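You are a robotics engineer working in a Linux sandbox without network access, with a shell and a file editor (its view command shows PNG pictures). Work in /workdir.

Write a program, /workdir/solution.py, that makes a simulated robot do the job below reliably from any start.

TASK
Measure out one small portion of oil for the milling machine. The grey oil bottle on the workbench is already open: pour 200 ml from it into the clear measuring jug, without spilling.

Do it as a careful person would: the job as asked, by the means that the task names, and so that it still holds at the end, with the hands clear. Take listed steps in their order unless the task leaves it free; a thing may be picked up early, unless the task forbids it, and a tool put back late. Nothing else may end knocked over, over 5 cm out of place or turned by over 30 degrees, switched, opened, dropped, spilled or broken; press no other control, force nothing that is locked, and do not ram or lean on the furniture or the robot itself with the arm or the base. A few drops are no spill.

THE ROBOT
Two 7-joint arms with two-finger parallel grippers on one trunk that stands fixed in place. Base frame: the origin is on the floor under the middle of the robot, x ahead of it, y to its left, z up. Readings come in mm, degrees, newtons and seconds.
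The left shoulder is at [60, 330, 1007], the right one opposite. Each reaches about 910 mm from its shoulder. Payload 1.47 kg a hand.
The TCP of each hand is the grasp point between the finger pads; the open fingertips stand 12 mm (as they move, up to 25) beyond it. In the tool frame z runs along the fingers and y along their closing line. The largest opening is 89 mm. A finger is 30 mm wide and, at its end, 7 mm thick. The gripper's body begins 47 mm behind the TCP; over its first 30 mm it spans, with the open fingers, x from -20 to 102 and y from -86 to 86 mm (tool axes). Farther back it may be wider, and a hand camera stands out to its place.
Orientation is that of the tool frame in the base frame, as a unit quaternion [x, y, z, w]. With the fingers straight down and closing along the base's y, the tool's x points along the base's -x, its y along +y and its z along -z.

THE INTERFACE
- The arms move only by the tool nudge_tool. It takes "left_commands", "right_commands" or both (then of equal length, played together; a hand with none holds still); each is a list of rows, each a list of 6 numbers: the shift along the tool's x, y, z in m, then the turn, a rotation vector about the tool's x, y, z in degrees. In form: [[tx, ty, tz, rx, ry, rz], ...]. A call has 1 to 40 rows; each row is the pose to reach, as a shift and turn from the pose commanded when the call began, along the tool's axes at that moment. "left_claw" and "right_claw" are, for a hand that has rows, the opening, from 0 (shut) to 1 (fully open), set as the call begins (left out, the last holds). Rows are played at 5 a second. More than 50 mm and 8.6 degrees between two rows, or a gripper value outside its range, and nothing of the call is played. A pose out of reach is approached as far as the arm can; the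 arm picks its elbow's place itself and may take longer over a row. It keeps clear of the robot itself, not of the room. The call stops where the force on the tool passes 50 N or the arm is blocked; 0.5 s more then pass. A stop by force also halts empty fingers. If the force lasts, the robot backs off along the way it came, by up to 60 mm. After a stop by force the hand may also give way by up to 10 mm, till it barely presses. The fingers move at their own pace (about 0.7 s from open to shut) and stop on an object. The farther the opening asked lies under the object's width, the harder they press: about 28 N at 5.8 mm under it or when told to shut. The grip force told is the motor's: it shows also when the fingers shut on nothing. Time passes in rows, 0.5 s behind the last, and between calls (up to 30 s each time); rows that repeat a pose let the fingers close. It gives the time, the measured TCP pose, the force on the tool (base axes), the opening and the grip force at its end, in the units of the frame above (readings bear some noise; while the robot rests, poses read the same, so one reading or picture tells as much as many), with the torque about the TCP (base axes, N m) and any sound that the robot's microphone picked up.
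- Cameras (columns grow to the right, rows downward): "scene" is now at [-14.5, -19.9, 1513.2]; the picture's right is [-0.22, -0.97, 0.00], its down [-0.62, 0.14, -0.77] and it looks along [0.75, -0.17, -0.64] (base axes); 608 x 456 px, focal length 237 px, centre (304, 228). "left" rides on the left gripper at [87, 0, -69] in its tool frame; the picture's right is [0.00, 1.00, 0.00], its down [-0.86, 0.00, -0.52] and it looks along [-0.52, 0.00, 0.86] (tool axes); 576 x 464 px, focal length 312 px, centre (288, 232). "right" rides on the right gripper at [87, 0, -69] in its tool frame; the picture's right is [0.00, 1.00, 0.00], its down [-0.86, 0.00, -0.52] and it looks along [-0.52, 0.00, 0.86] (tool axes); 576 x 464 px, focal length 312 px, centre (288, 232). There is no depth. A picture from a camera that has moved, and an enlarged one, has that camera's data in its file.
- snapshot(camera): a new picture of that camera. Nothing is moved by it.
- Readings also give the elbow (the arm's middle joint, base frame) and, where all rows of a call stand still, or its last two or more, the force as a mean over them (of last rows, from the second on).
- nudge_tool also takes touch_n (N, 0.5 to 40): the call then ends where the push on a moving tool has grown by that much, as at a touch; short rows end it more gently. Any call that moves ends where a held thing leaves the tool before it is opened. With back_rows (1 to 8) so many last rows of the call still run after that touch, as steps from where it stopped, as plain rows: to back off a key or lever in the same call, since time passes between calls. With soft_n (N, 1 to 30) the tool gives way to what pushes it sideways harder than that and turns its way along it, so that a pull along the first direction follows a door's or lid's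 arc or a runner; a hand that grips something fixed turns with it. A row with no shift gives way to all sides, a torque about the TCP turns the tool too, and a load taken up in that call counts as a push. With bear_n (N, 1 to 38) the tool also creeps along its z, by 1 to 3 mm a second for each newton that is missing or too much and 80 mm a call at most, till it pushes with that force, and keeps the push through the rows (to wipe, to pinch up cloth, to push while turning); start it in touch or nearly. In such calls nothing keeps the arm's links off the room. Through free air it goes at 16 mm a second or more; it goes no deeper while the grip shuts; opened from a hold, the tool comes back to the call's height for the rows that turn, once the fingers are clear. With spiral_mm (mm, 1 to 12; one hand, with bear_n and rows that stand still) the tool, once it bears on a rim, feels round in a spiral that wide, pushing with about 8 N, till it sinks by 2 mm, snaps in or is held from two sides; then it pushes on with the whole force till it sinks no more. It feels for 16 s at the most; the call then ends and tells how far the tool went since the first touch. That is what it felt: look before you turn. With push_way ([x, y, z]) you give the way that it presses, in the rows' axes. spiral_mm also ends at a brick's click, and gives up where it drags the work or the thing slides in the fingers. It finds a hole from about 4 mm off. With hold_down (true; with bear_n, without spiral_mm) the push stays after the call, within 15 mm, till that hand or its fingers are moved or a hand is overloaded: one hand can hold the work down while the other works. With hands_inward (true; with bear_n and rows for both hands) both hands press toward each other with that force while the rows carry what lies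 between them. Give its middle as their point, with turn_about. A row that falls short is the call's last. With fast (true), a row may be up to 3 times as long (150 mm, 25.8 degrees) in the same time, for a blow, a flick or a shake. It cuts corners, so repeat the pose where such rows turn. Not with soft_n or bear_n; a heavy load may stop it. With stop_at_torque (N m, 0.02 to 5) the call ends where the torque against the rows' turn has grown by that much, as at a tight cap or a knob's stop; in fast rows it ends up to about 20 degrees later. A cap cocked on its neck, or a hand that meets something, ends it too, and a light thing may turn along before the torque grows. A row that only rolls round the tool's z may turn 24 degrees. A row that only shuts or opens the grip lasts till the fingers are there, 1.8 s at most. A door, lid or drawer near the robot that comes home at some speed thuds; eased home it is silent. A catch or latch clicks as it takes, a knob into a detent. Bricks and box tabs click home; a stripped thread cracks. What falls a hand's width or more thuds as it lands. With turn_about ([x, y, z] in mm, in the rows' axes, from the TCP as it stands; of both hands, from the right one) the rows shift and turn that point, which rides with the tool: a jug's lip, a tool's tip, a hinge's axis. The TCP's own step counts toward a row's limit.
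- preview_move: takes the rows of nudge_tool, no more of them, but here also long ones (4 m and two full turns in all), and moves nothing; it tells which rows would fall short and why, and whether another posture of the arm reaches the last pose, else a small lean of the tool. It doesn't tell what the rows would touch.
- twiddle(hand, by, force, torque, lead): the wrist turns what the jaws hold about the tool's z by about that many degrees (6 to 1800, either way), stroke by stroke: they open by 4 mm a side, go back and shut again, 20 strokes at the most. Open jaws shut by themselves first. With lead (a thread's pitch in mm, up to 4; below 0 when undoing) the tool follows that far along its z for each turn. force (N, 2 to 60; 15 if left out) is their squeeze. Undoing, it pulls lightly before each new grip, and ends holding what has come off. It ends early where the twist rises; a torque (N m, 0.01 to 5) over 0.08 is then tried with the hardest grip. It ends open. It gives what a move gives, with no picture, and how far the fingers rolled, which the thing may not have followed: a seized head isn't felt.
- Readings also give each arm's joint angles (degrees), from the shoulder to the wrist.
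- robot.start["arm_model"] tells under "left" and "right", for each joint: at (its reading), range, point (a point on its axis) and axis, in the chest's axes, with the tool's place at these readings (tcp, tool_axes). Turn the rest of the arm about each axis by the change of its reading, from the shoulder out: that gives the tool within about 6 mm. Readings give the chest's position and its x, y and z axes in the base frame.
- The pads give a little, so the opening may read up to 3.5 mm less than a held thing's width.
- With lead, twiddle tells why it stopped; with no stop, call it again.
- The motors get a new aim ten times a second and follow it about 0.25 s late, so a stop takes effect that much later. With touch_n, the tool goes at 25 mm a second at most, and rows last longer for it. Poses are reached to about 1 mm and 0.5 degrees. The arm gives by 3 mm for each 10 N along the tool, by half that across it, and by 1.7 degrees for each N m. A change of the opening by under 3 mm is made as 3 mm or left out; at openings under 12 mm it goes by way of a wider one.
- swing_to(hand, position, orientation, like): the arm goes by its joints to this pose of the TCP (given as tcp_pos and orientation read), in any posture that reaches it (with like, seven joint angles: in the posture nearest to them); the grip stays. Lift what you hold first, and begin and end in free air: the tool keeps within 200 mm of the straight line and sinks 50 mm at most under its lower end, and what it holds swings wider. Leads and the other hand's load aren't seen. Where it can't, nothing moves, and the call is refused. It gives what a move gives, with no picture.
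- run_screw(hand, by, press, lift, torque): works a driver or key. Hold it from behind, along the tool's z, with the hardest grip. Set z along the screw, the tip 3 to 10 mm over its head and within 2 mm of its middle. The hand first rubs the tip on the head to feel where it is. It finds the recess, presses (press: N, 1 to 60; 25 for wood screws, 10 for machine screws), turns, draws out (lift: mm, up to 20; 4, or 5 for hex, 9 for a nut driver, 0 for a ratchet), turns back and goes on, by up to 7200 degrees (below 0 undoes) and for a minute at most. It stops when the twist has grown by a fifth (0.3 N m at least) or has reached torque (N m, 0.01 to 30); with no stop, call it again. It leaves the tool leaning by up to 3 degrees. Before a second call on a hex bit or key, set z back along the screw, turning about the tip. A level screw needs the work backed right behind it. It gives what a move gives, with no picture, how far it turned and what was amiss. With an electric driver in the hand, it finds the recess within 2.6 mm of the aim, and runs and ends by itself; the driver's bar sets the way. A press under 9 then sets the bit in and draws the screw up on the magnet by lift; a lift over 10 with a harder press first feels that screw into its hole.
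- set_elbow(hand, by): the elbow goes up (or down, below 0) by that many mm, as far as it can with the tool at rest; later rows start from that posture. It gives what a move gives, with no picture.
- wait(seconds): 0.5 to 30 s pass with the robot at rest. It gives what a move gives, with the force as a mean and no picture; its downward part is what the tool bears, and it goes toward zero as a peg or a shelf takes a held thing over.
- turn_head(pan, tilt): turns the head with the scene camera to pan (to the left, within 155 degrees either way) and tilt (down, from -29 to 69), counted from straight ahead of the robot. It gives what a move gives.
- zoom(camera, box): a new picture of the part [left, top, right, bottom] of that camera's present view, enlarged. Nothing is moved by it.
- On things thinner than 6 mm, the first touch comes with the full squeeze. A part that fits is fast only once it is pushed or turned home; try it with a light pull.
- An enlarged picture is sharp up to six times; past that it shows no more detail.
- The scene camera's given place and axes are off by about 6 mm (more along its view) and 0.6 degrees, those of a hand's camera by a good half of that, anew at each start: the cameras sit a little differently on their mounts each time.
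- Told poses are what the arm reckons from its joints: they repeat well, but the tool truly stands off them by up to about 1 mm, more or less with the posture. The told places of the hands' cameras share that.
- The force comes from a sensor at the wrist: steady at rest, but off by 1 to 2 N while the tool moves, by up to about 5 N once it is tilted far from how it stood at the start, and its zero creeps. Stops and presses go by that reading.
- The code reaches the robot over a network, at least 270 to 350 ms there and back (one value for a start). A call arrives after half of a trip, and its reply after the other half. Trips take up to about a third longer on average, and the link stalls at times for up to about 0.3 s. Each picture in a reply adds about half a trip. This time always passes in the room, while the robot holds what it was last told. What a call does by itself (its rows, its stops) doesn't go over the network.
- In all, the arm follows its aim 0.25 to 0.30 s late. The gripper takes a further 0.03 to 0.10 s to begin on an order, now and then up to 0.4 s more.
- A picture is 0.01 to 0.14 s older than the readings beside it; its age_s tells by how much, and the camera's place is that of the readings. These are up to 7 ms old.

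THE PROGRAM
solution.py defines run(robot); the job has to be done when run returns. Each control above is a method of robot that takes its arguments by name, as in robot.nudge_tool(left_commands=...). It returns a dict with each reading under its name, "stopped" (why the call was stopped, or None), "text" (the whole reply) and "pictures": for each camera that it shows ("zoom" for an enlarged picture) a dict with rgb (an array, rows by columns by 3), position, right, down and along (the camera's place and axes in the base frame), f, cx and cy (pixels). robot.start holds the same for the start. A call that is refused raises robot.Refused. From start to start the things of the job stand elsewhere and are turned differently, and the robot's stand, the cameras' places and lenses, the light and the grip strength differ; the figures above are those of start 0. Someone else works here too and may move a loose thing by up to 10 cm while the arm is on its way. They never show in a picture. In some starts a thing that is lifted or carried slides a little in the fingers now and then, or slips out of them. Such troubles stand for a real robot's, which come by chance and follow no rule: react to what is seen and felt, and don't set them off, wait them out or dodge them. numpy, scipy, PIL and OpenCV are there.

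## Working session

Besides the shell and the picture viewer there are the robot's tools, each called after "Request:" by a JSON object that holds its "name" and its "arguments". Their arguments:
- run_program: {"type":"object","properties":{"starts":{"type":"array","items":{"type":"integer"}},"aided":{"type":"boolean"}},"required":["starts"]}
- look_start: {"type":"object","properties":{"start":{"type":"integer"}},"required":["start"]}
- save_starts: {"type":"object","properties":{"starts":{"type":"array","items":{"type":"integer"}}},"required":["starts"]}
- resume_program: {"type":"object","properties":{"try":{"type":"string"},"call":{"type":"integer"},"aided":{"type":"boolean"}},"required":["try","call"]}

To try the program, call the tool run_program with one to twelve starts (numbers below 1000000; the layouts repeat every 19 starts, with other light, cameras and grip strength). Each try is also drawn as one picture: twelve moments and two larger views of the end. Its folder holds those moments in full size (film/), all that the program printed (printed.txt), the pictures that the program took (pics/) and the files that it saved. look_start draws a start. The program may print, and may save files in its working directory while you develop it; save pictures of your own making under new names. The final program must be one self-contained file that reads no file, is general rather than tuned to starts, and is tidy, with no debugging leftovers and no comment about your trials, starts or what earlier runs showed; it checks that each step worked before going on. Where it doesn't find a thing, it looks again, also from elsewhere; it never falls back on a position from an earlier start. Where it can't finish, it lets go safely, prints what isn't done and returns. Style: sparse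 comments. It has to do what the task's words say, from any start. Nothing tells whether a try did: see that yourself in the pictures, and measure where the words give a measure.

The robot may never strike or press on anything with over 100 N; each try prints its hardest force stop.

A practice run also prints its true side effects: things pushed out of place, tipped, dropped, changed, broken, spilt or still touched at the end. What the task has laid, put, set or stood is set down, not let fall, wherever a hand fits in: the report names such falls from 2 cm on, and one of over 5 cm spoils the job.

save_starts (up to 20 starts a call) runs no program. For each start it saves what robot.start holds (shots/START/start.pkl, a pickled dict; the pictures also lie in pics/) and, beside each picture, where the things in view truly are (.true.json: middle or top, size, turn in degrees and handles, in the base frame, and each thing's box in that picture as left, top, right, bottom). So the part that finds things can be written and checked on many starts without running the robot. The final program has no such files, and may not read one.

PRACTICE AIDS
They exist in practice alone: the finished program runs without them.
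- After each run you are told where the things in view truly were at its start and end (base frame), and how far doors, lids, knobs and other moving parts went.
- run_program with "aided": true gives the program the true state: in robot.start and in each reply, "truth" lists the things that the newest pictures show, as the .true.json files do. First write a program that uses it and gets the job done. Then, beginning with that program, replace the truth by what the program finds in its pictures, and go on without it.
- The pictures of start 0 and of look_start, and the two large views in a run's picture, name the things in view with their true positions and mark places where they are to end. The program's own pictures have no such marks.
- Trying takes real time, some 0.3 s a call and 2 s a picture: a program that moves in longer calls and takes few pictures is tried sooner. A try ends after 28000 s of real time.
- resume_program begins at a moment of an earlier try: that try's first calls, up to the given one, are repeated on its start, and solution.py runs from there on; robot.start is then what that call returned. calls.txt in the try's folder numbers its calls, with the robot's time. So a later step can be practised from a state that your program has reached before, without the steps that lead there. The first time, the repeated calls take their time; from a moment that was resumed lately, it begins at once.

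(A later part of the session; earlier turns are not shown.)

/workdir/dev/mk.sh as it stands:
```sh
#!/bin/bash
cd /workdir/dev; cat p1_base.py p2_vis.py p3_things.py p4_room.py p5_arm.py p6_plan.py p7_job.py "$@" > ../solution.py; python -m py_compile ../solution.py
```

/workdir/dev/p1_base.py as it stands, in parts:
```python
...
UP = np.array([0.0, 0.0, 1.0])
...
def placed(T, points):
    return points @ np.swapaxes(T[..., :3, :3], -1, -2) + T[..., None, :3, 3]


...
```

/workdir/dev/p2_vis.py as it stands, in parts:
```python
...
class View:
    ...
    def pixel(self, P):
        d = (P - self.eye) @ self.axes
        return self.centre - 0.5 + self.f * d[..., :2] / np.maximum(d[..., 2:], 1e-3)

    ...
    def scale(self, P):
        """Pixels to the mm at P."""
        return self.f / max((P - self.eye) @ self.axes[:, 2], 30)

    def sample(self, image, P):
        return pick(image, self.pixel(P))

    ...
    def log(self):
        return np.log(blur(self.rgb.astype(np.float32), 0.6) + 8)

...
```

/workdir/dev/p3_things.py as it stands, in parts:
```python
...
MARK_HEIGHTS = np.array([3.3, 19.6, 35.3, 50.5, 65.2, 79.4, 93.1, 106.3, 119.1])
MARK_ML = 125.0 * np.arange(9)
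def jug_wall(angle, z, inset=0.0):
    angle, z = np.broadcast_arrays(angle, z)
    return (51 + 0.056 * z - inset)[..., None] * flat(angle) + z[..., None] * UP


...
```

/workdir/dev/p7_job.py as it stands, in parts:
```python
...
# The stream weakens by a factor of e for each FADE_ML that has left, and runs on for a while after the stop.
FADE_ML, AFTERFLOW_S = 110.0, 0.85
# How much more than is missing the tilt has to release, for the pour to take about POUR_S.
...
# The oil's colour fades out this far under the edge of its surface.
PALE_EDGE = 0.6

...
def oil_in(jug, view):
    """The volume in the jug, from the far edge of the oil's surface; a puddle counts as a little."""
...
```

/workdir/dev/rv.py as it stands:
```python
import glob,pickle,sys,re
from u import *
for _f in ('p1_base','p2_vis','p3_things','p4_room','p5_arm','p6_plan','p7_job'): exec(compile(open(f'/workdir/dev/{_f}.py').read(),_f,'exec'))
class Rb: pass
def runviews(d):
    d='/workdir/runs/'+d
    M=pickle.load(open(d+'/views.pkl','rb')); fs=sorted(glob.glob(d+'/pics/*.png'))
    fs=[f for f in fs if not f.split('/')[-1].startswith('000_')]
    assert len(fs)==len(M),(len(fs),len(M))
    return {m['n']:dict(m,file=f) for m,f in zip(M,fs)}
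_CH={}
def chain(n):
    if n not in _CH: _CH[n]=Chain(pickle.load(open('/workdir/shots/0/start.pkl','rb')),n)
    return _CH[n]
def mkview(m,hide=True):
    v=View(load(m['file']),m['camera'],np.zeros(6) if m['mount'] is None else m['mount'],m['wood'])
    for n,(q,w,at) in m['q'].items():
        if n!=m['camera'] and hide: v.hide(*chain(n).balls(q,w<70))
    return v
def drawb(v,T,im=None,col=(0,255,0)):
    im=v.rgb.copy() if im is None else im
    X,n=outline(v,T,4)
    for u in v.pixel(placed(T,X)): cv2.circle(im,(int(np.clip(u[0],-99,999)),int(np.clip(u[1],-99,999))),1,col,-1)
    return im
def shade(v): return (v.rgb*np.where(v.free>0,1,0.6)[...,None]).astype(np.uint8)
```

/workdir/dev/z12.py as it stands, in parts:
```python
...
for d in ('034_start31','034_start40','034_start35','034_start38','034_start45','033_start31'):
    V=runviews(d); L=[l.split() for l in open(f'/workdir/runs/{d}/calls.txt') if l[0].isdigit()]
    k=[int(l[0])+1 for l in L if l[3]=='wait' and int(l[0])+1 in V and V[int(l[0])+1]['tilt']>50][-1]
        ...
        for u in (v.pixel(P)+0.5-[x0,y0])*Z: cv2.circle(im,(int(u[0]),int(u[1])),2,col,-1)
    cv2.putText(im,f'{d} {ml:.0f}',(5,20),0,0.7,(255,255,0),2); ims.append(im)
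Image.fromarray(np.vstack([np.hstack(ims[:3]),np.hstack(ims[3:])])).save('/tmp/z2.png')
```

Request:
{"name": "run_program", "arguments": {"starts": [65,66,67,68,69,70,71,72,73,74,75,76], "aided": false}}

```text
start 65: the program ran to its end; ended at 254 s after 193 calls; force stops 0; side effects: none; picture: runs/037_start65/film.png
truly, at the start (base frame, mm): way oil bottle middle [625.0, -143.0, 991.0], turned -151.0 degrees; measuring jug middle [748.0, 104.0, 954.0], turned -91.0 degrees
truly, at the end (base frame, mm): way oil bottle middle [619.0, -145.0, 991.0], turned -153.0 degrees; measuring jug middle [748.0, 105.0, 953.0], turned -90.0 degrees; deburring stone middle [660.0, -490.0, 892.0], turned 0.0 degrees; job card middle [650.0, -300.0, 881.0], turned -90.0 degrees
truly, parts that move: spray button slides from 0 (shut) to 4 (open) mm: -0 at the start, -0 to -0 on the way, -0 at the end; left workbench drawer slides from 0 (shut) to 465 (open) mm: 0 at the start, 0 to 0 on the way, 0 at the end
Setback: the bottle has slipped in the fingers.
Done: about 200 ml of oil are in the jug.

start 66: the program ran to its end; ended at 150 s after 117 calls; force stops 0; side effects: none; picture: runs/037_start66/film.png
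truly, at the start (base frame, mm): way oil bottle middle [539.0, -13.0, 991.0], turned 115.0 degrees; measuring jug middle [698.0, 204.0, 954.0], turned -91.0 degrees; job card middle [600.0, -200.0, 881.0], turned -90.0 degrees
truly, at the end (base frame, mm): way oil bottle middle [540.0, -13.0, 991.0], turned 115.0 degrees; measuring jug middle [698.0, 205.0, 953.0], turned -90.0 degrees; deburring stone middle [610.0, -390.0, 892.0], turned 0.0 degrees; job card middle [600.0, -200.0, 881.0], turned -90.0 degrees; microfibre cloth middle [700.0, 419.0, 883.0], its own corners [[536.0, 588.0, 884.0], [534.0, 265.0, 883.0], [854.0, 255.0, 883.0], [859.0, 579.0, 883.0]], 100% lying open; parts scale tare button middle [584.0, -655.0, 899.0], slid to -0.0 (shut 0.0, open 2.0)
truly, parts that move: parts scale tare button slides from 0 (shut) to 2 (open) mm: -0 at the start, -0 to -0 on the way, -0 at the end; spray button slides from 0 (shut) to 4 (open) mm: -0 at the start, -0 to -0 on the way, -0 at the end; left workbench drawer slides from 0 (shut) to 465 (open) mm: 0 at the start, 0 to 0 on the way, 0 at the end
Done: about 198 ml of oil are in the jug.

start 67: the program ran to its end; ended at 148 s after 123 calls; force stops 0; side effects: none; picture: runs/037_start67/film.png
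truly, at the start (base frame, mm): way oil bottle middle [559.0, 133.0, 991.0], turned 117.0 degrees; measuring jug middle [698.0, 204.0, 954.0], turned -91.0 degrees
truly, at the end (base frame, mm): way oil bottle middle [560.0, 136.0, 991.0], turned 120.0 degrees; measuring jug middle [698.0, 205.0, 953.0], turned -90.0 degrees; deburring stone middle [610.0, -390.0, 892.0], turned 0.0 degrees; job card middle [600.0, -200.0, 881.0], turned -90.0 degrees; microfibre cloth middle [700.0, 419.0, 883.0], its own corners [[536.0, 588.0, 884.0], [534.0, 265.0, 883.0], [854.0, 255.0, 883.0], [859.0, 579.0, 883.0]], 100% lying open; parts scale tare button middle [584.0, -655.0, 899.0], slid to -0.0 (shut 0.0, open 2.0)
truly, parts that move: parts scale tare button slides from 0 (shut) to 2 (open) mm: -0 at the start, -0 to -0 on the way, -0 at the end; spray button slides from 0 (shut) to 4 (open) mm: -0 at the start, -0 to -0 on the way, -0 at the end; left workbench drawer slides from 0 (shut) to 465 (open) mm: 0 at the start, 0 to 0 on the way, 0 at the end
Done: about 201 ml of oil are in the jug.

start 68: the program ran to its end; ended at 152 s after 110 calls; force stops 0; side effects: none; picture: runs/037_start68/film.png
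truly, at the start (base frame, mm): way oil bottle middle [591.0, -120.0, 991.0], turned 100.0 degrees; measuring jug middle [748.0, 154.0, 954.0], turned -91.0 degrees
truly, at the end (base frame, mm): way oil bottle middle [591.0, -122.0, 991.0], turned 99.0 degrees; measuring jug middle [748.0, 155.0, 953.0], turned -90.0 degrees; deburring stone middle [660.0, -440.0, 892.0], turned 0.0 degrees; job card middle [650.0, -250.0, 881.0], turned -90.0 degrees
truly, parts that move: spray button slides from 0 (shut) to 4 (open) mm: -0 at the start, -0 to -0 on the way, -0 at the end; left workbench drawer slides from 0 (shut) to 465 (open) mm: 0 at the start, 0 to 0 on the way, 0 at the end
Done: about 194 ml of oil are in the jug.

start 69: the program ran to its end; ended at 273 s after 200 calls; force stops 0; side effects: none; picture: runs/037_start69/film.png
truly, at the start (base frame, mm): way oil bottle middle [541.0, -59.0, 991.0], turned -70.0 degrees; measuring jug middle [698.0, 104.0, 954.0], turned -91.0 degrees
truly, at the end (base frame, mm): way oil bottle middle [540.0, -58.0, 991.0], turned -71.0 degrees; measuring jug middle [698.0, 105.0, 953.0], turned -90.0 degrees; deburring stone middle [610.0, -490.0, 892.0], turned 0.0 degrees; job card middle [600.0, -300.0, 881.0], turned -90.0 degrees; microfibre cloth middle [701.0, 320.0, 883.0], its own corners [[536.0, 488.0, 884.0], [540.0, 173.0, 885.0], [854.0, 155.0, 883.0], [859.0, 479.0, 883.0]], 100% lying open
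truly, parts that move: spray button slides from 0 (shut) to 4 (open) mm: -0 at the start, -0 to -0 on the way, -0 at the end; left workbench drawer slides from 0 (shut) to 465 (open) mm: 0 at the start, 0 to 0 on the way, 0 at the end
Setback: the bottle has slipped in the fingers.
Done: about 197 ml of oil are in the jug.

start 70: the program ran to its end; ended at 256 s after 192 calls; force stops 0; side effects: none; picture: runs/037_start70/film.png
truly, at the start (base frame, mm): way oil bottle middle [783.0, -311.0, 991.0], turned 97.0 degrees; measuring jug middle [798.0, 104.0, 954.0], turned -91.0 degrees
truly, at the end (base frame, mm): way oil bottle middle [784.0, -309.0, 991.0], turned 97.0 degrees; measuring jug middle [798.0, 105.0, 953.0], turned -90.0 degrees; deburring stone middle [710.0, -490.0, 892.0], turned 0.0 degrees; job card middle [700.0, -300.0, 881.0], turned -90.0 degrees
truly, parts that move: spray button slides from 0 (shut) to 4 (open) mm: -0 at the start, -0 to -0 on the way, -0 at the end; spray bottle trigger turns from 0 (shut) to 20 (open) degrees: -0 at the start, -0 to -0 on the way, -0 at the end; left workbench drawer slides from 0 (shut) to 465 (open) mm: 0 at the start, 0 to 0 on the way, 0 at the end
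Done: about 198 ml of oil are in the jug.

start 71: the program ran to its end; ended at 426 s after 303 calls; force stops 0; side effects: none; picture: runs/037_start71/film.png
truly, at the start (base frame, mm): way oil bottle middle [739.0, -17.0, 991.0], turned 47.0 degrees; measuring jug middle [798.0, 154.0, 954.0], turned -91.0 degrees
truly, at the end (base frame, mm): way oil bottle middle [740.0, -16.0, 991.0], turned 47.0 degrees; measuring jug middle [798.0, 155.0, 953.0], turned -90.0 degrees; deburring stone middle [710.0, -440.0, 892.0], turned 0.0 degrees
truly, parts that move: spray button slides from 0 (shut) to 4 (open) mm: -0 at the start, -0 to -0 on the way, -0 at the end; left workbench drawer slides from 0 (shut) to 465 (open) mm: 0 at the start, 0 to 0 on the way, 0 at the end; spray bottle trigger turns from 0 (shut) to 20 (open) degrees: -0 at the start, -0 to -0 on the way, -0 at the end
Setback: the bottle didn't come up.
Setback: the bottle has slipped in the fingers.
Setback: the bottle has slipped in the fingers.
Done: about 197 ml of oil are in the jug.

start 72: the program ran to its end; ended at 158 s after 119 calls; force stops 0; side effects: none; picture: runs/037_start72/film.png
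truly, at the start (base frame, mm): way oil bottle middle [657.0, 17.0, 991.0], turned -53.0 degrees; measuring jug middle [798.0, 104.0, 954.0], turned -91.0 degrees
truly, at the end (base frame, mm): way oil bottle middle [658.0, 16.0, 991.0], turned -54.0 degrees; measuring jug middle [798.0, 105.0, 953.0], turned -90.0 degrees; deburring stone middle [710.0, -490.0, 892.0], turned 0.0 degrees; job card middle [700.0, -300.0, 881.0], turned -90.0 degrees
truly, parts that move: spray button slides from 0 (shut) to 4 (open) mm: -0 at the start, -0 to -0 on the way, -0 at the end; left workbench drawer slides from 0 (shut) to 465 (open) mm: 0 at the start, 0 to 0 on the way, 0 at the end
Done: about 196 ml of oil are in the jug.

start 73: the program ran to its end; ended at 256 s after 185 calls; force stops 0; side effects: none; picture: runs/037_start73/film.png
truly, at the start (base frame, mm): way oil bottle middle [721.0, -121.0, 991.0], turned 108.0 degrees; measuring jug middle [748.0, 154.0, 954.0], turned -91.0 degrees
truly, at the end (base frame, mm): way oil bottle middle [723.0, -123.0, 991.0], turned 107.0 degrees; measuring jug middle [748.0, 155.0, 953.0], turned -90.0 degrees; deburring stone middle [660.0, -440.0, 892.0], turned 0.0 degrees; job card middle [650.0, -250.0, 881.0], turned -90.0 degrees
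truly, parts that move: spray button slides from 0 (shut) to 4 (open) mm: -0 at the start, -0 to -0 on the way, -0 at the end; left workbench drawer slides from 0 (shut) to 465 (open) mm: 0 at the start, 0 to 0 on the way, 0 at the end; spray bottle trigger turns from 0 (shut) to 20 (open) degrees: -0 at the start, -0 to -0 on the way, -0 at the end
Done: about 200 ml of oil are in the jug.

start 74: the program ran to its end; ended at 229 s after 181 calls; force stops 0; side effects: none; picture: runs/037_start74/film.png
truly, at the start (base frame, mm): way oil bottle middle [634.0, -118.0, 991.0], turned -66.0 degrees; measuring jug middle [648.0, 104.0, 954.0], turned -91.0 degrees
truly, at the end (base frame, mm): way oil bottle middle [636.0, -117.0, 991.0], turned -66.0 degrees; measuring jug middle [648.0, 105.0, 953.0], turned -90.0 degrees; deburring stone middle [560.0, -490.0, 892.0], turned 0.0 degrees; job card middle [550.0, -300.0, 881.0], turned -90.0 degrees; microfibre cloth middle [650.0, 319.0, 883.0], its own corners [[486.0, 488.0, 884.0], [484.0, 165.0, 883.0], [804.0, 155.0, 883.0], [809.0, 479.0, 883.0]], 100% lying open; rubber stamp middle [730.0, -330.0, 919.0], turned -90.0 degrees; spray button middle [750.0, -130.0, 1051.0], slid to -0.0 (shut 0.0, open 4.0)
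truly, parts that move: spray button slides from 0 (shut) to 4 (open) mm: -0 at the start, -0 to -0 on the way, -0 at the end; left workbench drawer slides from 0 (shut) to 465 (open) mm: 0 at the start, 0 to 0 on the way, 0 at the end; spray bottle trigger turns from 0 (shut) to 20 (open) degrees: -0 at the start, -0 to -0 on the way, -0 at the end
Done: about 198 ml of oil are in the jug.

start 75: the program ran to its end; ended at 149 s after 108 calls; force stops 0; side effects: none; picture: runs/037_start75/film.png
truly, at the start (base frame, mm): way oil bottle middle [641.0, 25.0, 991.0], turned -82.0 degrees; measuring jug middle [798.0, 104.0, 954.0], turned -91.0 degrees
truly, at the end (base frame, mm): way oil bottle middle [644.0, 26.0, 991.0], turned -80.0 degrees; measuring jug middle [798.0, 105.0, 953.0], turned -90.0 degrees; deburring stone middle [710.0, -490.0, 892.0], turned 0.0 degrees; job card middle [700.0, -300.0, 881.0], turned -90.0 degrees
truly, parts that move: spray button slides from 0 (shut) to 4 (open) mm: -0 at the start, -0 to -0 on the way, -0 at the end; left workbench drawer slides from 0 (shut) to 465 (open) mm: 0 at the start, 0 to 0 on the way, 0 at the end
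Done: about 200 ml of oil are in the jug.

start 76: the program ran to its end; ended at 135 s after 105 calls; force stops 0; side effects: none; picture: runs/037_start76/film.png
truly, at the start (base frame, mm): way oil bottle middle [645.0, -163.0, 991.0], turned -64.0 degrees; measuring jug middle [798.0, 54.0, 954.0], turned -91.0 degrees
truly, at the end (base frame, mm): way oil bottle middle [643.0, -165.0, 991.0], turned -64.0 degrees; measuring jug middle [798.0, 55.0, 953.0], turned -90.0 degrees; job card middle [700.0, -350.0, 881.0], turned -90.0 degrees; deburring stone middle [710.0, -540.0, 892.0], turned 0.0 degrees
truly, parts that move: spray button slides from 0 (shut) to 4 (open) mm: -0 at the start, -0 to -0 on the way, -0 at the end; left workbench drawer slides from 0 (shut) to 465 (open) mm: 0 at the start, 0 to 0 on the way, 0 at the end
Done: about 197 ml of oil are in the jug.
```

```bash
cd /workdir/dev; cat > z15.py <<'E'
import sys
from rv import *
from PIL import Image
ims=[]
for d in sorted(x.split('/')[-1] for x in glob.glob(f'/workdir/runs/{sys.argv[1]}_*')):
    V=runviews(d); L=[l.split() for l in open(f'/workdir/runs/{d}/calls.txt') if l[0].isdigit()]
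    k=[int(l[0])+1 for l in L if l[3]=='wait' and int(l[0])+1 in V and V[int(l[0])+1]['tilt']>50][-1]
    m=V[k]; v=mkview(m); jug=m['jug']; ml=oil_in(jug,v)
    c=v.pixel(placed(jug,jug_wall(180,32)[None])[0]); s=v.scale(jug[:3,3]); h=int(36*s); S=440; Z=S/(2*h)
    x0,y0=int(c[0])-h,int(c[1])-h
    im=cv2.resize(np.ascontiguousarray(np.pad(v.rgb,((0,200),(0,200),(0,0)))[y0:y0+2*h,x0:x0+2*h]),(S,S),interpolation=cv2.INTER_CUBIC).astype(float)
    im=np.clip(im*170/np.percentile(im,95),0,255).astype(np.uint8)
    for vol,col in ((150,(0,255,255)),(200,(0,255,0)),(250,(255,255,255))):
        z=np.interp(vol,MARK_ML,MARK_HEIGHTS)
        P=jug[:3,3]+jug_wall(np.arange(130,250,12),z,3.0)+z*(jug[:3,2]-UP)
        for u in (v.pixel(P)+0.5-[x0,y0])*Z: cv2.circle(im,(int(u[0]),int(u[1])),2,col,-1)
    cv2.putText(im,f'{d} {ml:.0f}',(5,20),0,0.7,(255,255,0),2); ims.append(im)
while len(ims)%4: ims.append(ims[0]*0)
Image.fromarray(np.vstack([np.hstack(ims[i:i+4]) for i in range(0,len(ims),4)])).save('/tmp/z15.png')
E
python z15.py 037; grep -h "^final" ../runs/037_*/log.txt | tr '\n' ' '
```

```text
final 200.81 final 199.68 final 209.23 final 197.62 final 196.43 final 199.65 final 194.57 final 199.29 final 199.34 final 200.37 final 198.06 final 197.71 
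```

View /tmp/z15.png

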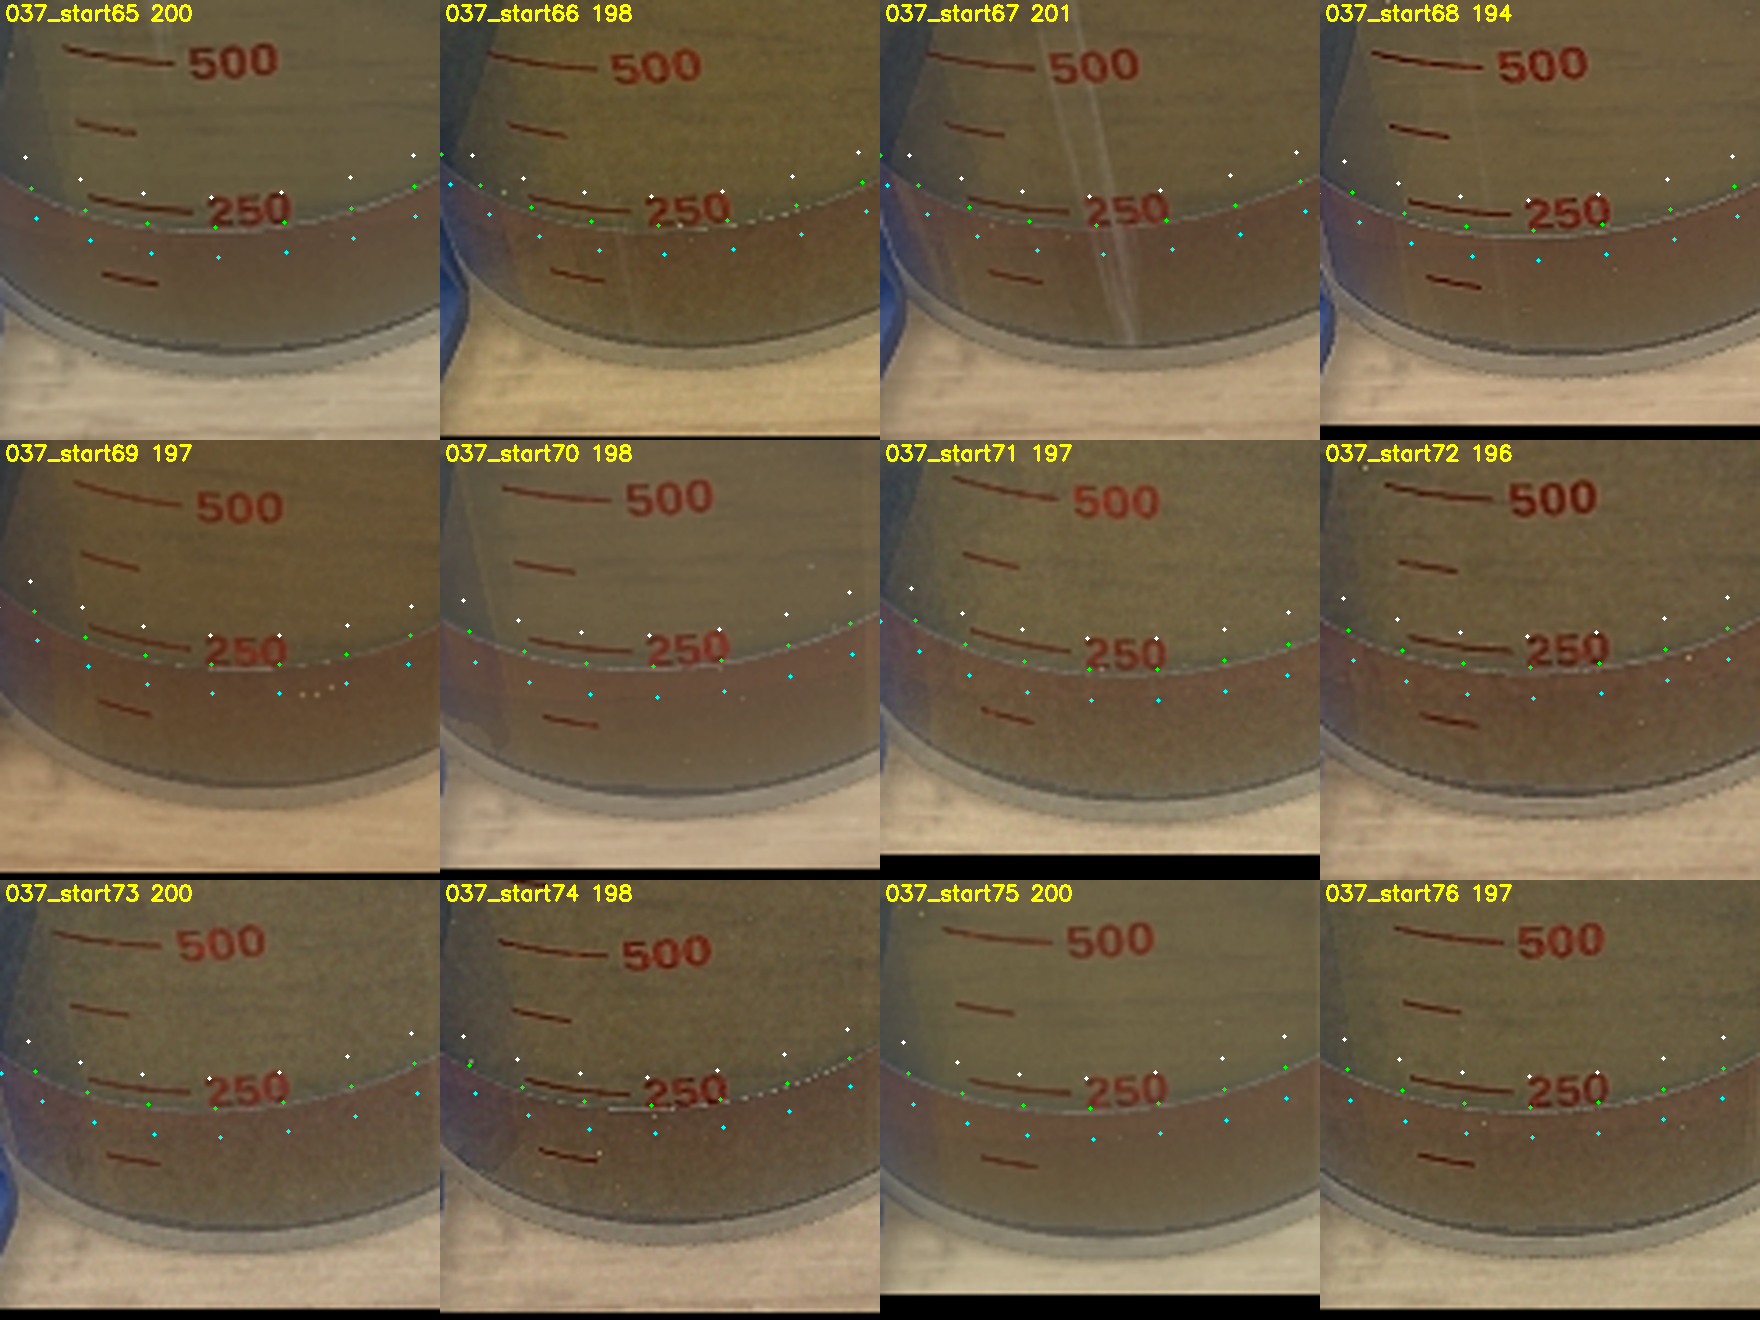

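View /workdir/runs/037_start71/film.png

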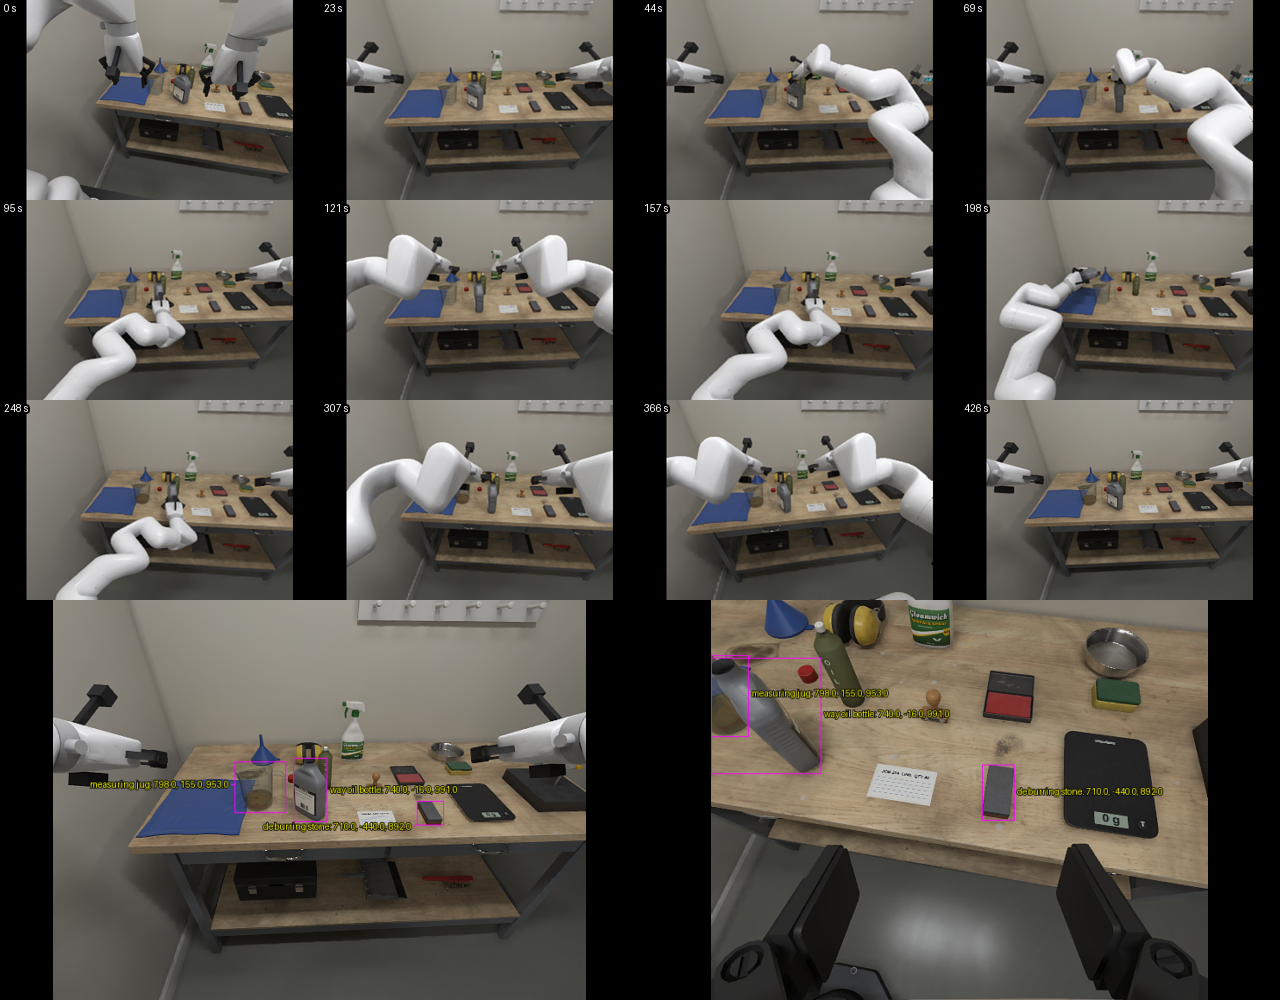

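```bash
cd /workdir/dev; cat > z16.py <<'E'
import sys
from rv import *
rows=[]
for d in sorted(x.split('/')[-1] for a in sys.argv[1:] for x in glob.glob(f'/workdir/runs/{a}_*')):
    V=runviews(d); L=[l.split() for l in open(f'/workdir/runs/{d}/calls.txt') if l[0].isdigit()]
    k=[int(l[0])+1 for l in L if l[3]=='wait' and int(l[0])+1 in V and V[int(l[0])+1]['tilt']>50][-1]
    m=V[k]; v=mkview(m); jug=m['jug']; ml=oil_in(jug,v)
    away=jug[:3,3]-v.eye; a0=np.degrees(np.arctan2(away[1],away[0]))
    z=np.arange(15,45,0.1); out=[]
    L0=np.log(v.rgb.astype(np.float32)+8)
    for inset in (2.2,3.0):
      for base in (0,180):
        arc=a0+base+np.linspace(-50,50,81)
        wall=jug[:3,3]+jug_wall(arc,z[:,None],inset)+z[:,None,None]*(jug[:3,2]-UP)
        g=np.median(v.sample(L0[...,2],wall),axis=1)
        line=ndimage.gaussian_filter1d(g,2)-ndimage.median_filter(g,25)
        out.append(np.interp(z[line.argmax()],MARK_HEIGHTS,MARK_ML))
    rows.append([ml]+out); print(d,np.round(rows[-1],1))
print('median',np.median(rows,axis=0).round(1), 'diff',np.median(np.array(rows)-np.array(rows)[:,:1],axis=0).round(1))
E
python z16.py 034 037
```

```text
034_start31 [197.7 179.9 199.8 328.9 193.5]
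034_start32 [199.2 185.5 200.6 189.5 194.3]
034_start33 [203.5 173.6 203.8 193.5 197.5]
034_start35 [195.4 180.7 198.2 186.3 192.7]
034_start36 [197.  181.5 198.2 170.4 190.3]
034_start37 [197.3 183.9 198.2 188.7 191.9]
034_start38 [200.5 185.5 203.8 190.3 197.5]
034_start40 [200.5 185.5 206.2 191.1 199. ]
034_start42 [195.4 170.4 197.5 175.2 191.1]
034_start43 [199.1 185.5 199.8 190.3 193.5]
034_start44 [197.3 183.9 199.  176.8 193.5]
034_start45 [197.1 180.7 198.2 187.1 191.1]
037_start65 [199.7 187.1 200.6 191.9 195.1]
037_start66 [198.1 183.1 198.2 189.5 191.9]
037_start67 [200.8 187.1 203.8 191.1 197.5]
037_start68 [194.3 179.9 195.1 174.4 188.7]
037_start69 [197.5 183.9 200.6 187.9 194.3]
037_start70 [197.6 183.1 201.4 187.9 195.9]
037_start71 [196.8 182.3 199.  187.9 193.5]
037_start72 [196.5 182.3 199.  187.9 192.7]
037_start73 [199.9 183.9 202.2 190.3 195.9]
037_start74 [198.  167.2 199.8 174.4 193.5]
037_start75 [199.5 183.9 200.6 188.7 195.1]
037_start76 [197.5 170.4 198.2 188.7 192.7]
median [197.6 183.1 199.8 188.7 193.5] diff [  0.  -14.8   1.8  -9.7  -4.4]
```

```bash
cd /workdir/dev; cat > z17.py <<'E'
import sys
from rv import *
from PIL import Image
ims=[]; prof=[]
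for d in ('037_start65','037_start70','037_start75'):
    V=runviews(d); L=[l.split() for l in open(f'/workdir/runs/{d}/calls.txt') if l[0].isdigit()]
    k=[int(l[0])+1 for l in L if l[3]=='wait' and int(l[0])+1 in V and V[int(l[0])+1]['tilt']>50][-1]
    m=V[k]; v=mkview(m); jug=m['jug']; ml=oil_in(jug,v)
    away=jug[:3,3]-v.eye; a0=np.degrees(np.arctan2(away[1],away[0]))
    z=np.arange(45,15,-0.1); col=[]
    for base in (0,180):
        arc=a0+base+np.linspace(-70,70,560)
        wall=jug[:3,3]+jug_wall(arc,z[:,None],3.0)+z[:,None,None]*(jug[:3,2]-UP)
        im=v.sample(v.rgb.astype(np.float32),wall)
        p=np.median(im,axis=1)
        if d=='037_start65':
            print(base); 
            for zz,pp in zip(z[120:210:4],p[120:210:4]): print(round(zz,1),round(np.interp(zz,MARK_HEIGHTS,MARK_ML)),pp.round())
        im=np.clip(im*190/np.percentile(im,97),0,255).astype(np.uint8)
        r=int((45-np.interp(200,MARK_ML,MARK_HEIGHTS))*10); im[r,::20]=[0,255,0]; im[r,1::20]=[0,255,0]; im[r,2::20]=[0,255,0]
        col.append(im)
    ims.append(np.vstack(col))
Image.fromarray(np.hstack(ims)).save('/tmp/z17.png')
E
python z17.py
```

```text
0
33.0 232 [91. 90. 81.]
32.6 229 [92. 90. 81.]
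32.2 225 [92. 91. 81.]
31.8 222 [92. 90. 81.]
31.4 219 [92. 90. 81.]
31.0 216 [91. 90. 81.]
30.6 213 [91. 90. 81.]
30.2 209 [92. 91. 81.]
29.8 206 [94. 93. 81.]
29.4 203 [93. 92. 81.]
29.0 200 [88. 87. 78.]
28.6 197 [79. 78. 70.]
28.2 193 [68. 69. 60.]
27.8 190 [61. 63. 55.]
27.4 187 [59. 60. 52.]
27.0 184 [60. 61. 53.]
26.6 181 [62. 63. 54.]
26.2 178 [63. 64. 55.]
25.8 174 [64. 65. 55.]
25.4 171 [66. 66. 55.]
25.0 168 [67. 67. 55.]
24.6 165 [68. 67. 54.]
24.2 162 [68. 67. 54.]
180
33.0 232 [72. 64. 49.]
32.6 229 [70. 63. 49.]
32.2 225 [70. 63. 49.]
31.8 222 [69. 63. 49.]
31.4 219 [70. 62. 49.]
31.0 216 [70. 63. 49.]
30.6 213 [70. 64. 49.]
30.2 209 [68. 63. 49.]
29.8 206 [66. 62. 49.]
29.4 203 [66. 62. 50.]
29.0 200 [70. 64. 52.]
28.6 197 [75. 68. 56.]
28.2 193 [77. 68. 56.]
27.8 190 [74. 64. 54.]
27.4 187 [70. 59. 49.]
27.0 184 [70. 57. 45.]
26.6 181 [71. 57. 45.]
26.2 178 [72. 57. 45.]
25.8 174 [73. 57. 45.]
25.4 171 [72. 57. 45.]
25.0 168 [72. 57. 46.]
24.6 165 [71. 57. 46.]
24.2 162 [71. 57. 45.]
```

View /tmp/z17.png

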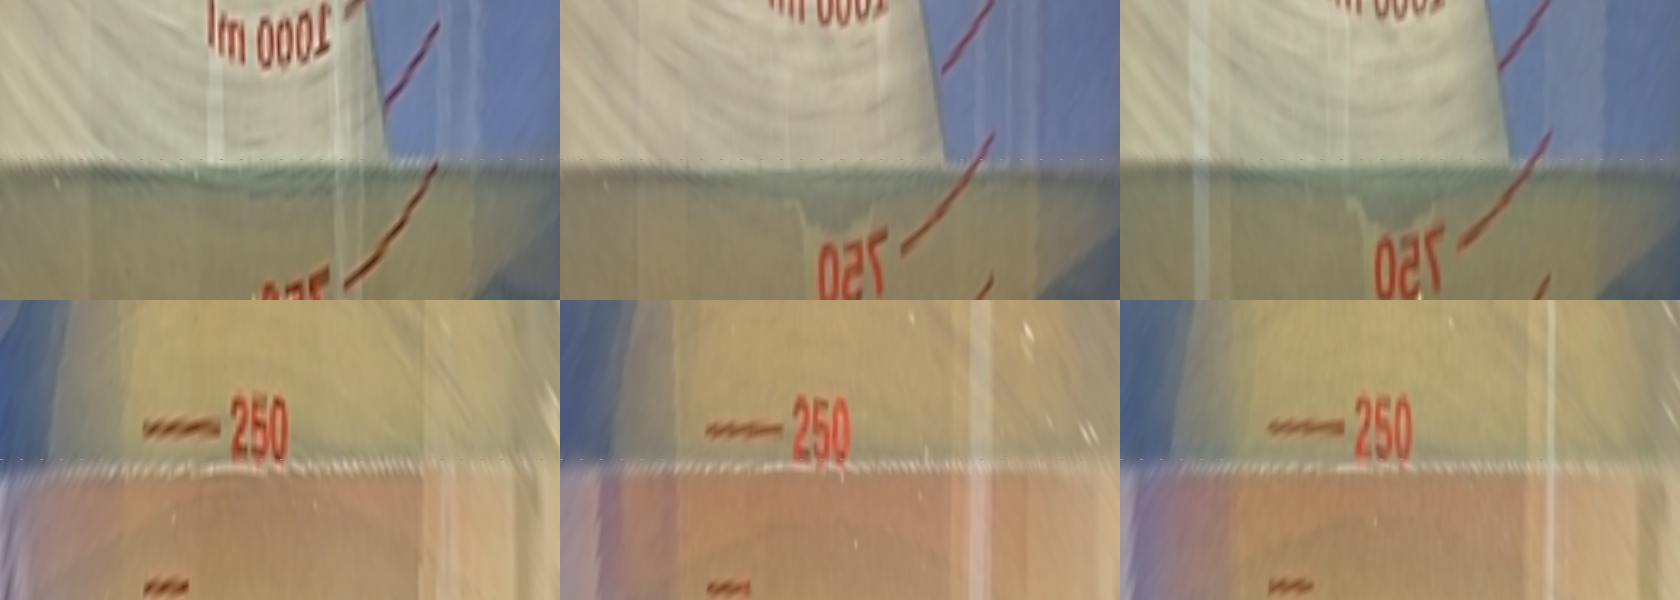

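```bash
cd /workdir/dev; sed -i 's/^PALE_EDGE = 0.6/PALE_EDGE = 0.3/; s/^FADE_ML, AFTERFLOW_S = 110.0, 0.85/FADE_ML, AFTERFLOW_S = 110.0, 0.8/' p7_job.py; grep -n "^PALE_EDGE\|^FADE_ML" p7_job.py; ./mk.sh hooks.py
```

```text
9:FADE_ML, AFTERFLOW_S = 110.0, 0.8
13:PALE_EDGE = 0.3
```

Request:
{"name": "run_program", "arguments": {"starts": [77,78,79,80,81,82,83,84,85,86,87,88], "aided": false}}

```text
start 77: the program ran to its end; ended at 151 s after 117 calls; force stops 0; side effects: none; picture: runs/038_start77/film.png
truly, at the start (base frame, mm): way oil bottle middle [561.0, -144.0, 991.0], turned -43.0 degrees; measuring jug middle [698.0, 104.0, 954.0], turned -91.0 degrees
truly, at the end (base frame, mm): way oil bottle middle [559.0, -145.0, 991.0], turned -44.0 degrees; measuring jug middle [698.0, 105.0, 953.0], turned -90.0 degrees; deburring stone middle [610.0, -490.0, 892.0], turned 0.0 degrees; job card middle [600.0, -300.0, 881.0], turned -90.0 degrees; microfibre cloth middle [700.0, 319.0, 883.0], its own corners [[536.0, 488.0, 884.0], [534.0, 165.0, 883.0], [854.0, 155.0, 883.0], [859.0, 479.0, 883.0]], 100% lying open
truly, parts that move: spray button slides from 0 (shut) to 4 (open) mm: -0 at the start, -0 to -0 on the way, -0 at the end; left workbench drawer slides from 0 (shut) to 465 (open) mm: 0 at the start, 0 to 0 on the way, 0 at the end
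Done: about 198 ml of oil are in the jug.

start 78: the program ran to its end; ended at 266 s after 186 calls; force stops 0; side effects: none; picture: runs/038_start78/film.png
truly, at the start (base frame, mm): way oil bottle middle [838.0, -241.0, 991.0], turned -5.0 degrees; measuring jug middle [698.0, 104.0, 954.0], turned -91.0 degrees
truly, at the end (base frame, mm): way oil bottle middle [843.0, -242.0, 991.0], turned -7.0 degrees; measuring jug middle [698.0, 105.0, 953.0], turned -90.0 degrees; deburring stone middle [610.0, -490.0, 892.0], turned 0.0 degrees; job card middle [600.0, -300.0, 881.0], turned -90.0 degrees; microfibre cloth middle [700.0, 319.0, 883.0], its own corners [[536.0, 488.0, 884.0], [534.0, 165.0, 883.0], [854.0, 155.0, 883.0], [859.0, 479.0, 883.0]], 100% lying open
truly, parts that move: spray button slides from 0 (shut) to 4 (open) mm: -0 at the start, -0 to -0 on the way, -0 at the end; spray bottle trigger turns from 0 (shut) to 20 (open) degrees: -0 at the start, -0 to -0 on the way, -0 at the end; left workbench drawer slides from 0 (shut) to 465 (open) mm: 0 at the start, 0 to 0 on the way, 0 at the end
Done: about 198 ml of oil are in the jug.

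start 79: the program ran to its end; ended at 151 s after 117 calls; force stops 0; side effects: none; picture: runs/038_start79/film.png
truly, at the start (base frame, mm): way oil bottle middle [727.0, 46.0, 991.0], turned 121.0 degrees; measuring jug middle [798.0, 254.0, 954.0], turned -91.0 degrees
truly, at the end (base frame, mm): way oil bottle middle [730.0, 46.0, 991.0], turned 121.0 degrees; measuring jug middle [798.0, 255.0, 953.0], turned -90.0 degrees; deburring stone middle [710.0, -340.0, 892.0], turned 0.0 degrees
truly, parts that move: parts scale tare button slides from 0 (shut) to 2 (open) mm: -0 at the start, -0 to -0 on the way, -0 at the end; spray button slides from 0 (shut) to 4 (open) mm: -0 at the start, -0 to -0 on the way, -0 at the end; left workbench drawer slides from 0 (shut) to 465 (open) mm: 0 at the start, 0 to 0 on the way, 0 at the end
Done: about 200 ml of oil are in the jug.

start 80: the program ran to its end; ended at 248 s after 188 calls; force stops 0; side effects: none; picture: runs/038_start80/film.png
truly, at the start (base frame, mm): way oil bottle middle [745.0, -146.0, 991.0], turned -120.0 degrees; measuring jug middle [748.0, 104.0, 954.0], turned -91.0 degrees
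truly, at the end (base frame, mm): way oil bottle middle [743.0, -145.0, 991.0], turned -120.0 degrees; measuring jug middle [748.0, 105.0, 953.0], turned -90.0 degrees; deburring stone middle [660.0, -490.0, 892.0], turned 0.0 degrees; job card middle [650.0, -300.0, 881.0], turned -90.0 degrees
truly, parts that move: spray button slides from 0 (shut) to 4 (open) mm: -0 at the start, -0 to -0 on the way, -0 at the end; left workbench drawer slides from 0 (shut) to 465 (open) mm: 0 at the start, 0 to 0 on the way, 0 at the end; spray bottle trigger turns from 0 (shut) to 20 (open) degrees: -0 at the start, -0 to -0 on the way, -0 at the end
Done: about 201 ml of oil are in the jug.

start 81: the program ran to its end; ended at 237 s after 177 calls; force stops 0; side effects: none; picture: runs/038_start81/film.png
truly, at the start (base frame, mm): way oil bottle middle [654.0, 63.0, 991.0], turned -107.0 degrees; measuring jug middle [748.0, 254.0, 954.0], turned -91.0 degrees
truly, at the end (base frame, mm): way oil bottle middle [654.0, 63.0, 991.0], turned -106.0 degrees; measuring jug middle [748.0, 255.0, 953.0], turned -90.0 degrees; deburring stone middle [660.0, -340.0, 892.0], turned 0.0 degrees; parts scale tare button middle [634.0, -605.0, 899.0], slid to -0.0 (shut 0.0, open 2.0)
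truly, parts that move: parts scale tare button slides from 0 (shut) to 2 (open) mm: -0 at the start, -0 to -0 on the way, -0 at the end; spray button slides from 0 (shut) to 4 (open) mm: -0 at the start, -0 to -0 on the way, -0 at the end; left workbench drawer slides from 0 (shut) to 465 (open) mm: 0 at the start, 0 to 0 on the way, 0 at the end; spray bottle trigger turns from 0 (shut) to 20 (open) degrees: -0 at the start, -0 to -0 on the way, -0 at the end
Done: about 200 ml of oil are in the jug.

start 82: the program ran to its end; ended at 240 s after 173 calls; force stops 0; side effects: none; picture: runs/038_start82/film.png
truly, at the start (base frame, mm): way oil bottle middle [676.0, -21.0, 991.0], turned -99.0 degrees; measuring jug middle [798.0, 204.0, 954.0], turned -91.0 degrees
truly, at the end (base frame, mm): way oil bottle middle [678.0, -23.0, 991.0], turned -98.0 degrees; measuring jug middle [798.0, 205.0, 953.0], turned -90.0 degrees; deburring stone middle [710.0, -390.0, 892.0], turned 0.0 degrees
truly, parts that move: spray button slides from 0 (shut) to 4 (open) mm: -0 at the start, -0 to -0 on the way, -0 at the end; left workbench drawer slides from 0 (shut) to 465 (open) mm: 0 at the start, 0 to 0 on the way, 0 at the end
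Done: about 195 ml of oil are in the jug.

start 83: the program ran to its end; ended at 151 s after 121 calls; force stops 0; side effects: none; picture: runs/038_start83/film.png
truly, at the start (base frame, mm): way oil bottle middle [613.0, -6.0, 991.0], turned -4.0 degrees; measuring jug middle [648.0, 204.0, 954.0], turned -91.0 degrees
truly, at the end (base frame, mm): way oil bottle middle [610.0, -9.0, 991.0], turned -5.0 degrees; measuring jug middle [648.0, 205.0, 953.0], turned -90.0 degrees; deburring stone middle [560.0, -390.0, 892.0], turned 0.0 degrees; microfibre cloth middle [650.0, 419.0, 883.0], its own corners [[486.0, 588.0, 884.0], [484.0, 265.0, 883.0], [804.0, 255.0, 883.0], [809.0, 579.0, 883.0]], 100% lying open; job card middle [550.0, -200.0, 881.0], turned -90.0 degrees; parts scale middle [620.0, -600.0, 889.0], turned -90.0 degrees
truly, parts that move: spray button slides from 0 (shut) to 4 (open) mm: -0 at the start, -0 to -0 on the way, -0 at the end; left workbench drawer slides from 0 (shut) to 465 (open) mm: 0 at the start, 0 to 0 on the way, 0 at the end
Done: about 194 ml of oil are in the jug.

start 84: the program ran to its end; ended at 251 s after 178 calls; force stops 0; side effects: none; picture: runs/038_start84/film.png
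truly, at the start (base frame, mm): way oil bottle middle [625.0, -143.0, 991.0], turned -151.0 degrees; measuring jug middle [748.0, 104.0, 954.0], turned -91.0 degrees
truly, at the end (base frame, mm): way oil bottle middle [629.0, -147.0, 991.0], turned -153.0 degrees; measuring jug middle [748.0, 105.0, 953.0], turned -90.0 degrees; deburring stone middle [660.0, -490.0, 892.0], turned 0.0 degrees; job card middle [650.0, -300.0, 881.0], turned -90.0 degrees
truly, parts that move: spray button slides from 0 (shut) to 4 (open) mm: -0 at the start, -0 to -0 on the way, -0 at the end; left workbench drawer slides from 0 (shut) to 465 (open) mm: 0 at the start, 0 to 0 on the way, 0 at the end
Done: about 200 ml of oil are in the jug.

start 85: the program ran to its end; ended at 166 s after 130 calls; force stops 0; side effects: none; picture: runs/038_start85/film.png
truly, at the start (base frame, mm): way oil bottle middle [539.0, -13.0, 991.0], turned 115.0 degrees; measuring jug middle [698.0, 204.0, 954.0], turned -91.0 degrees
truly, at the end (base frame, mm): way oil bottle middle [540.0, -13.0, 991.0], turned 116.0 degrees; measuring jug middle [698.0, 205.0, 953.0], turned -90.0 degrees; deburring stone middle [610.0, -390.0, 892.0], turned 0.0 degrees; job card middle [600.0, -200.0, 881.0], turned -90.0 degrees; microfibre cloth middle [700.0, 419.0, 883.0], its own corners [[536.0, 588.0, 884.0], [534.0, 265.0, 883.0], [854.0, 255.0, 883.0], [859.0, 579.0, 883.0]], 100% lying open; parts scale tare button middle [584.0, -655.0, 899.0], slid to -0.0 (shut 0.0, open 2.0)
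truly, parts that move: parts scale tare button slides from 0 (shut) to 2 (open) mm: -0 at the start, -0 to -0 on the way, -0 at the end; spray button slides from 0 (shut) to 4 (open) mm: -0 at the start, -0 to -0 on the way, -0 at the end; left workbench drawer slides from 0 (shut) to 465 (open) mm: 0 at the start, 0 to 0 on the way, 0 at the end
Done: about 198 ml of oil are in the jug.

start 86: the program ran to its end; ended at 138 s after 111 calls; force stops 0; side effects: none; picture: runs/038_start86/film.png
truly, at the start (base frame, mm): way oil bottle middle [559.0, 133.0, 991.0], turned 117.0 degrees; measuring jug middle [698.0, 204.0, 954.0], turned -91.0 degrees
truly, at the end (base frame, mm): way oil bottle middle [560.0, 133.0, 991.0], turned 117.0 degrees; measuring jug middle [698.0, 205.0, 953.0], turned -90.0 degrees; deburring stone middle [610.0, -390.0, 892.0], turned 0.0 degrees; job card middle [600.0, -200.0, 881.0], turned -90.0 degrees; microfibre cloth middle [700.0, 419.0, 883.0], its own corners [[536.0, 588.0, 884.0], [534.0, 265.0, 883.0], [854.0, 255.0, 883.0], [859.0, 579.0, 883.0]], 100% lying open; parts scale tare button middle [584.0, -655.0, 899.0], slid to -0.0 (shut 0.0, open 2.0)
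truly, parts that move: parts scale tare button slides from 0 (shut) to 2 (open) mm: -0 at the start, -0 to -0 on the way, -0 at the end; spray button slides from 0 (shut) to 4 (open) mm: -0 at the start, -0 to -0 on the way, -0 at the end; left workbench drawer slides from 0 (shut) to 465 (open) mm: 0 at the start, 0 to 0 on the way, 0 at the end
Done: about 201 ml of oil are in the jug.

start 87: the program ran to its end; ended at 157 s after 121 calls; force stops 0; side effects: none; picture: runs/038_start87/film.png
truly, at the start (base frame, mm): way oil bottle middle [591.0, -120.0, 991.0], turned 100.0 degrees; measuring jug middle [748.0, 154.0, 954.0], turned -91.0 degrees
truly, at the end (base frame, mm): way oil bottle middle [593.0, -124.0, 991.0], turned 99.0 degrees; measuring jug middle [748.0, 155.0, 953.0], turned -90.0 degrees; deburring stone middle [660.0, -440.0, 892.0], turned 0.0 degrees; job card middle [650.0, -250.0, 881.0], turned -90.0 degrees
truly, parts that move: spray button slides from 0 (shut) to 4 (open) mm: -0 at the start, -0 to -0 on the way, -0 at the end; left workbench drawer slides from 0 (shut) to 465 (open) mm: 0 at the start, 0 to 0 on the way, 0 at the end
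Done: about 202 ml of oil are in the jug.

start 88: the program ran to its end; ended at 163 s after 126 calls; force stops 0; side effects: none; picture: runs/038_start88/film.png
truly, at the start (base frame, mm): way oil bottle middle [541.0, -59.0, 991.0], turned -70.0 degrees; measuring jug middle [698.0, 104.0, 954.0], turned -91.0 degrees
truly, at the end (base frame, mm): way oil bottle middle [543.0, -58.0, 991.0], turned -70.0 degrees; measuring jug middle [698.0, 105.0, 953.0], turned -90.0 degrees; deburring stone middle [610.0, -490.0, 892.0], turned 0.0 degrees; job card middle [600.0, -300.0, 881.0], turned -90.0 degrees; microfibre cloth middle [700.0, 319.0, 883.0], its own corners [[536.0, 488.0, 884.0], [534.0, 165.0, 883.0], [854.0, 155.0, 883.0], [859.0, 479.0, 883.0]], 100% lying open
truly, parts that move: spray button slides from 0 (shut) to 4 (open) mm: -0 at the start, -0 to -0 on the way, -0 at the end; left workbench drawer slides from 0 (shut) to 465 (open) mm: 0 at the start, 0 to 0 on the way, 0 at the end
Done: about 199 ml of oil are in the jug.
```

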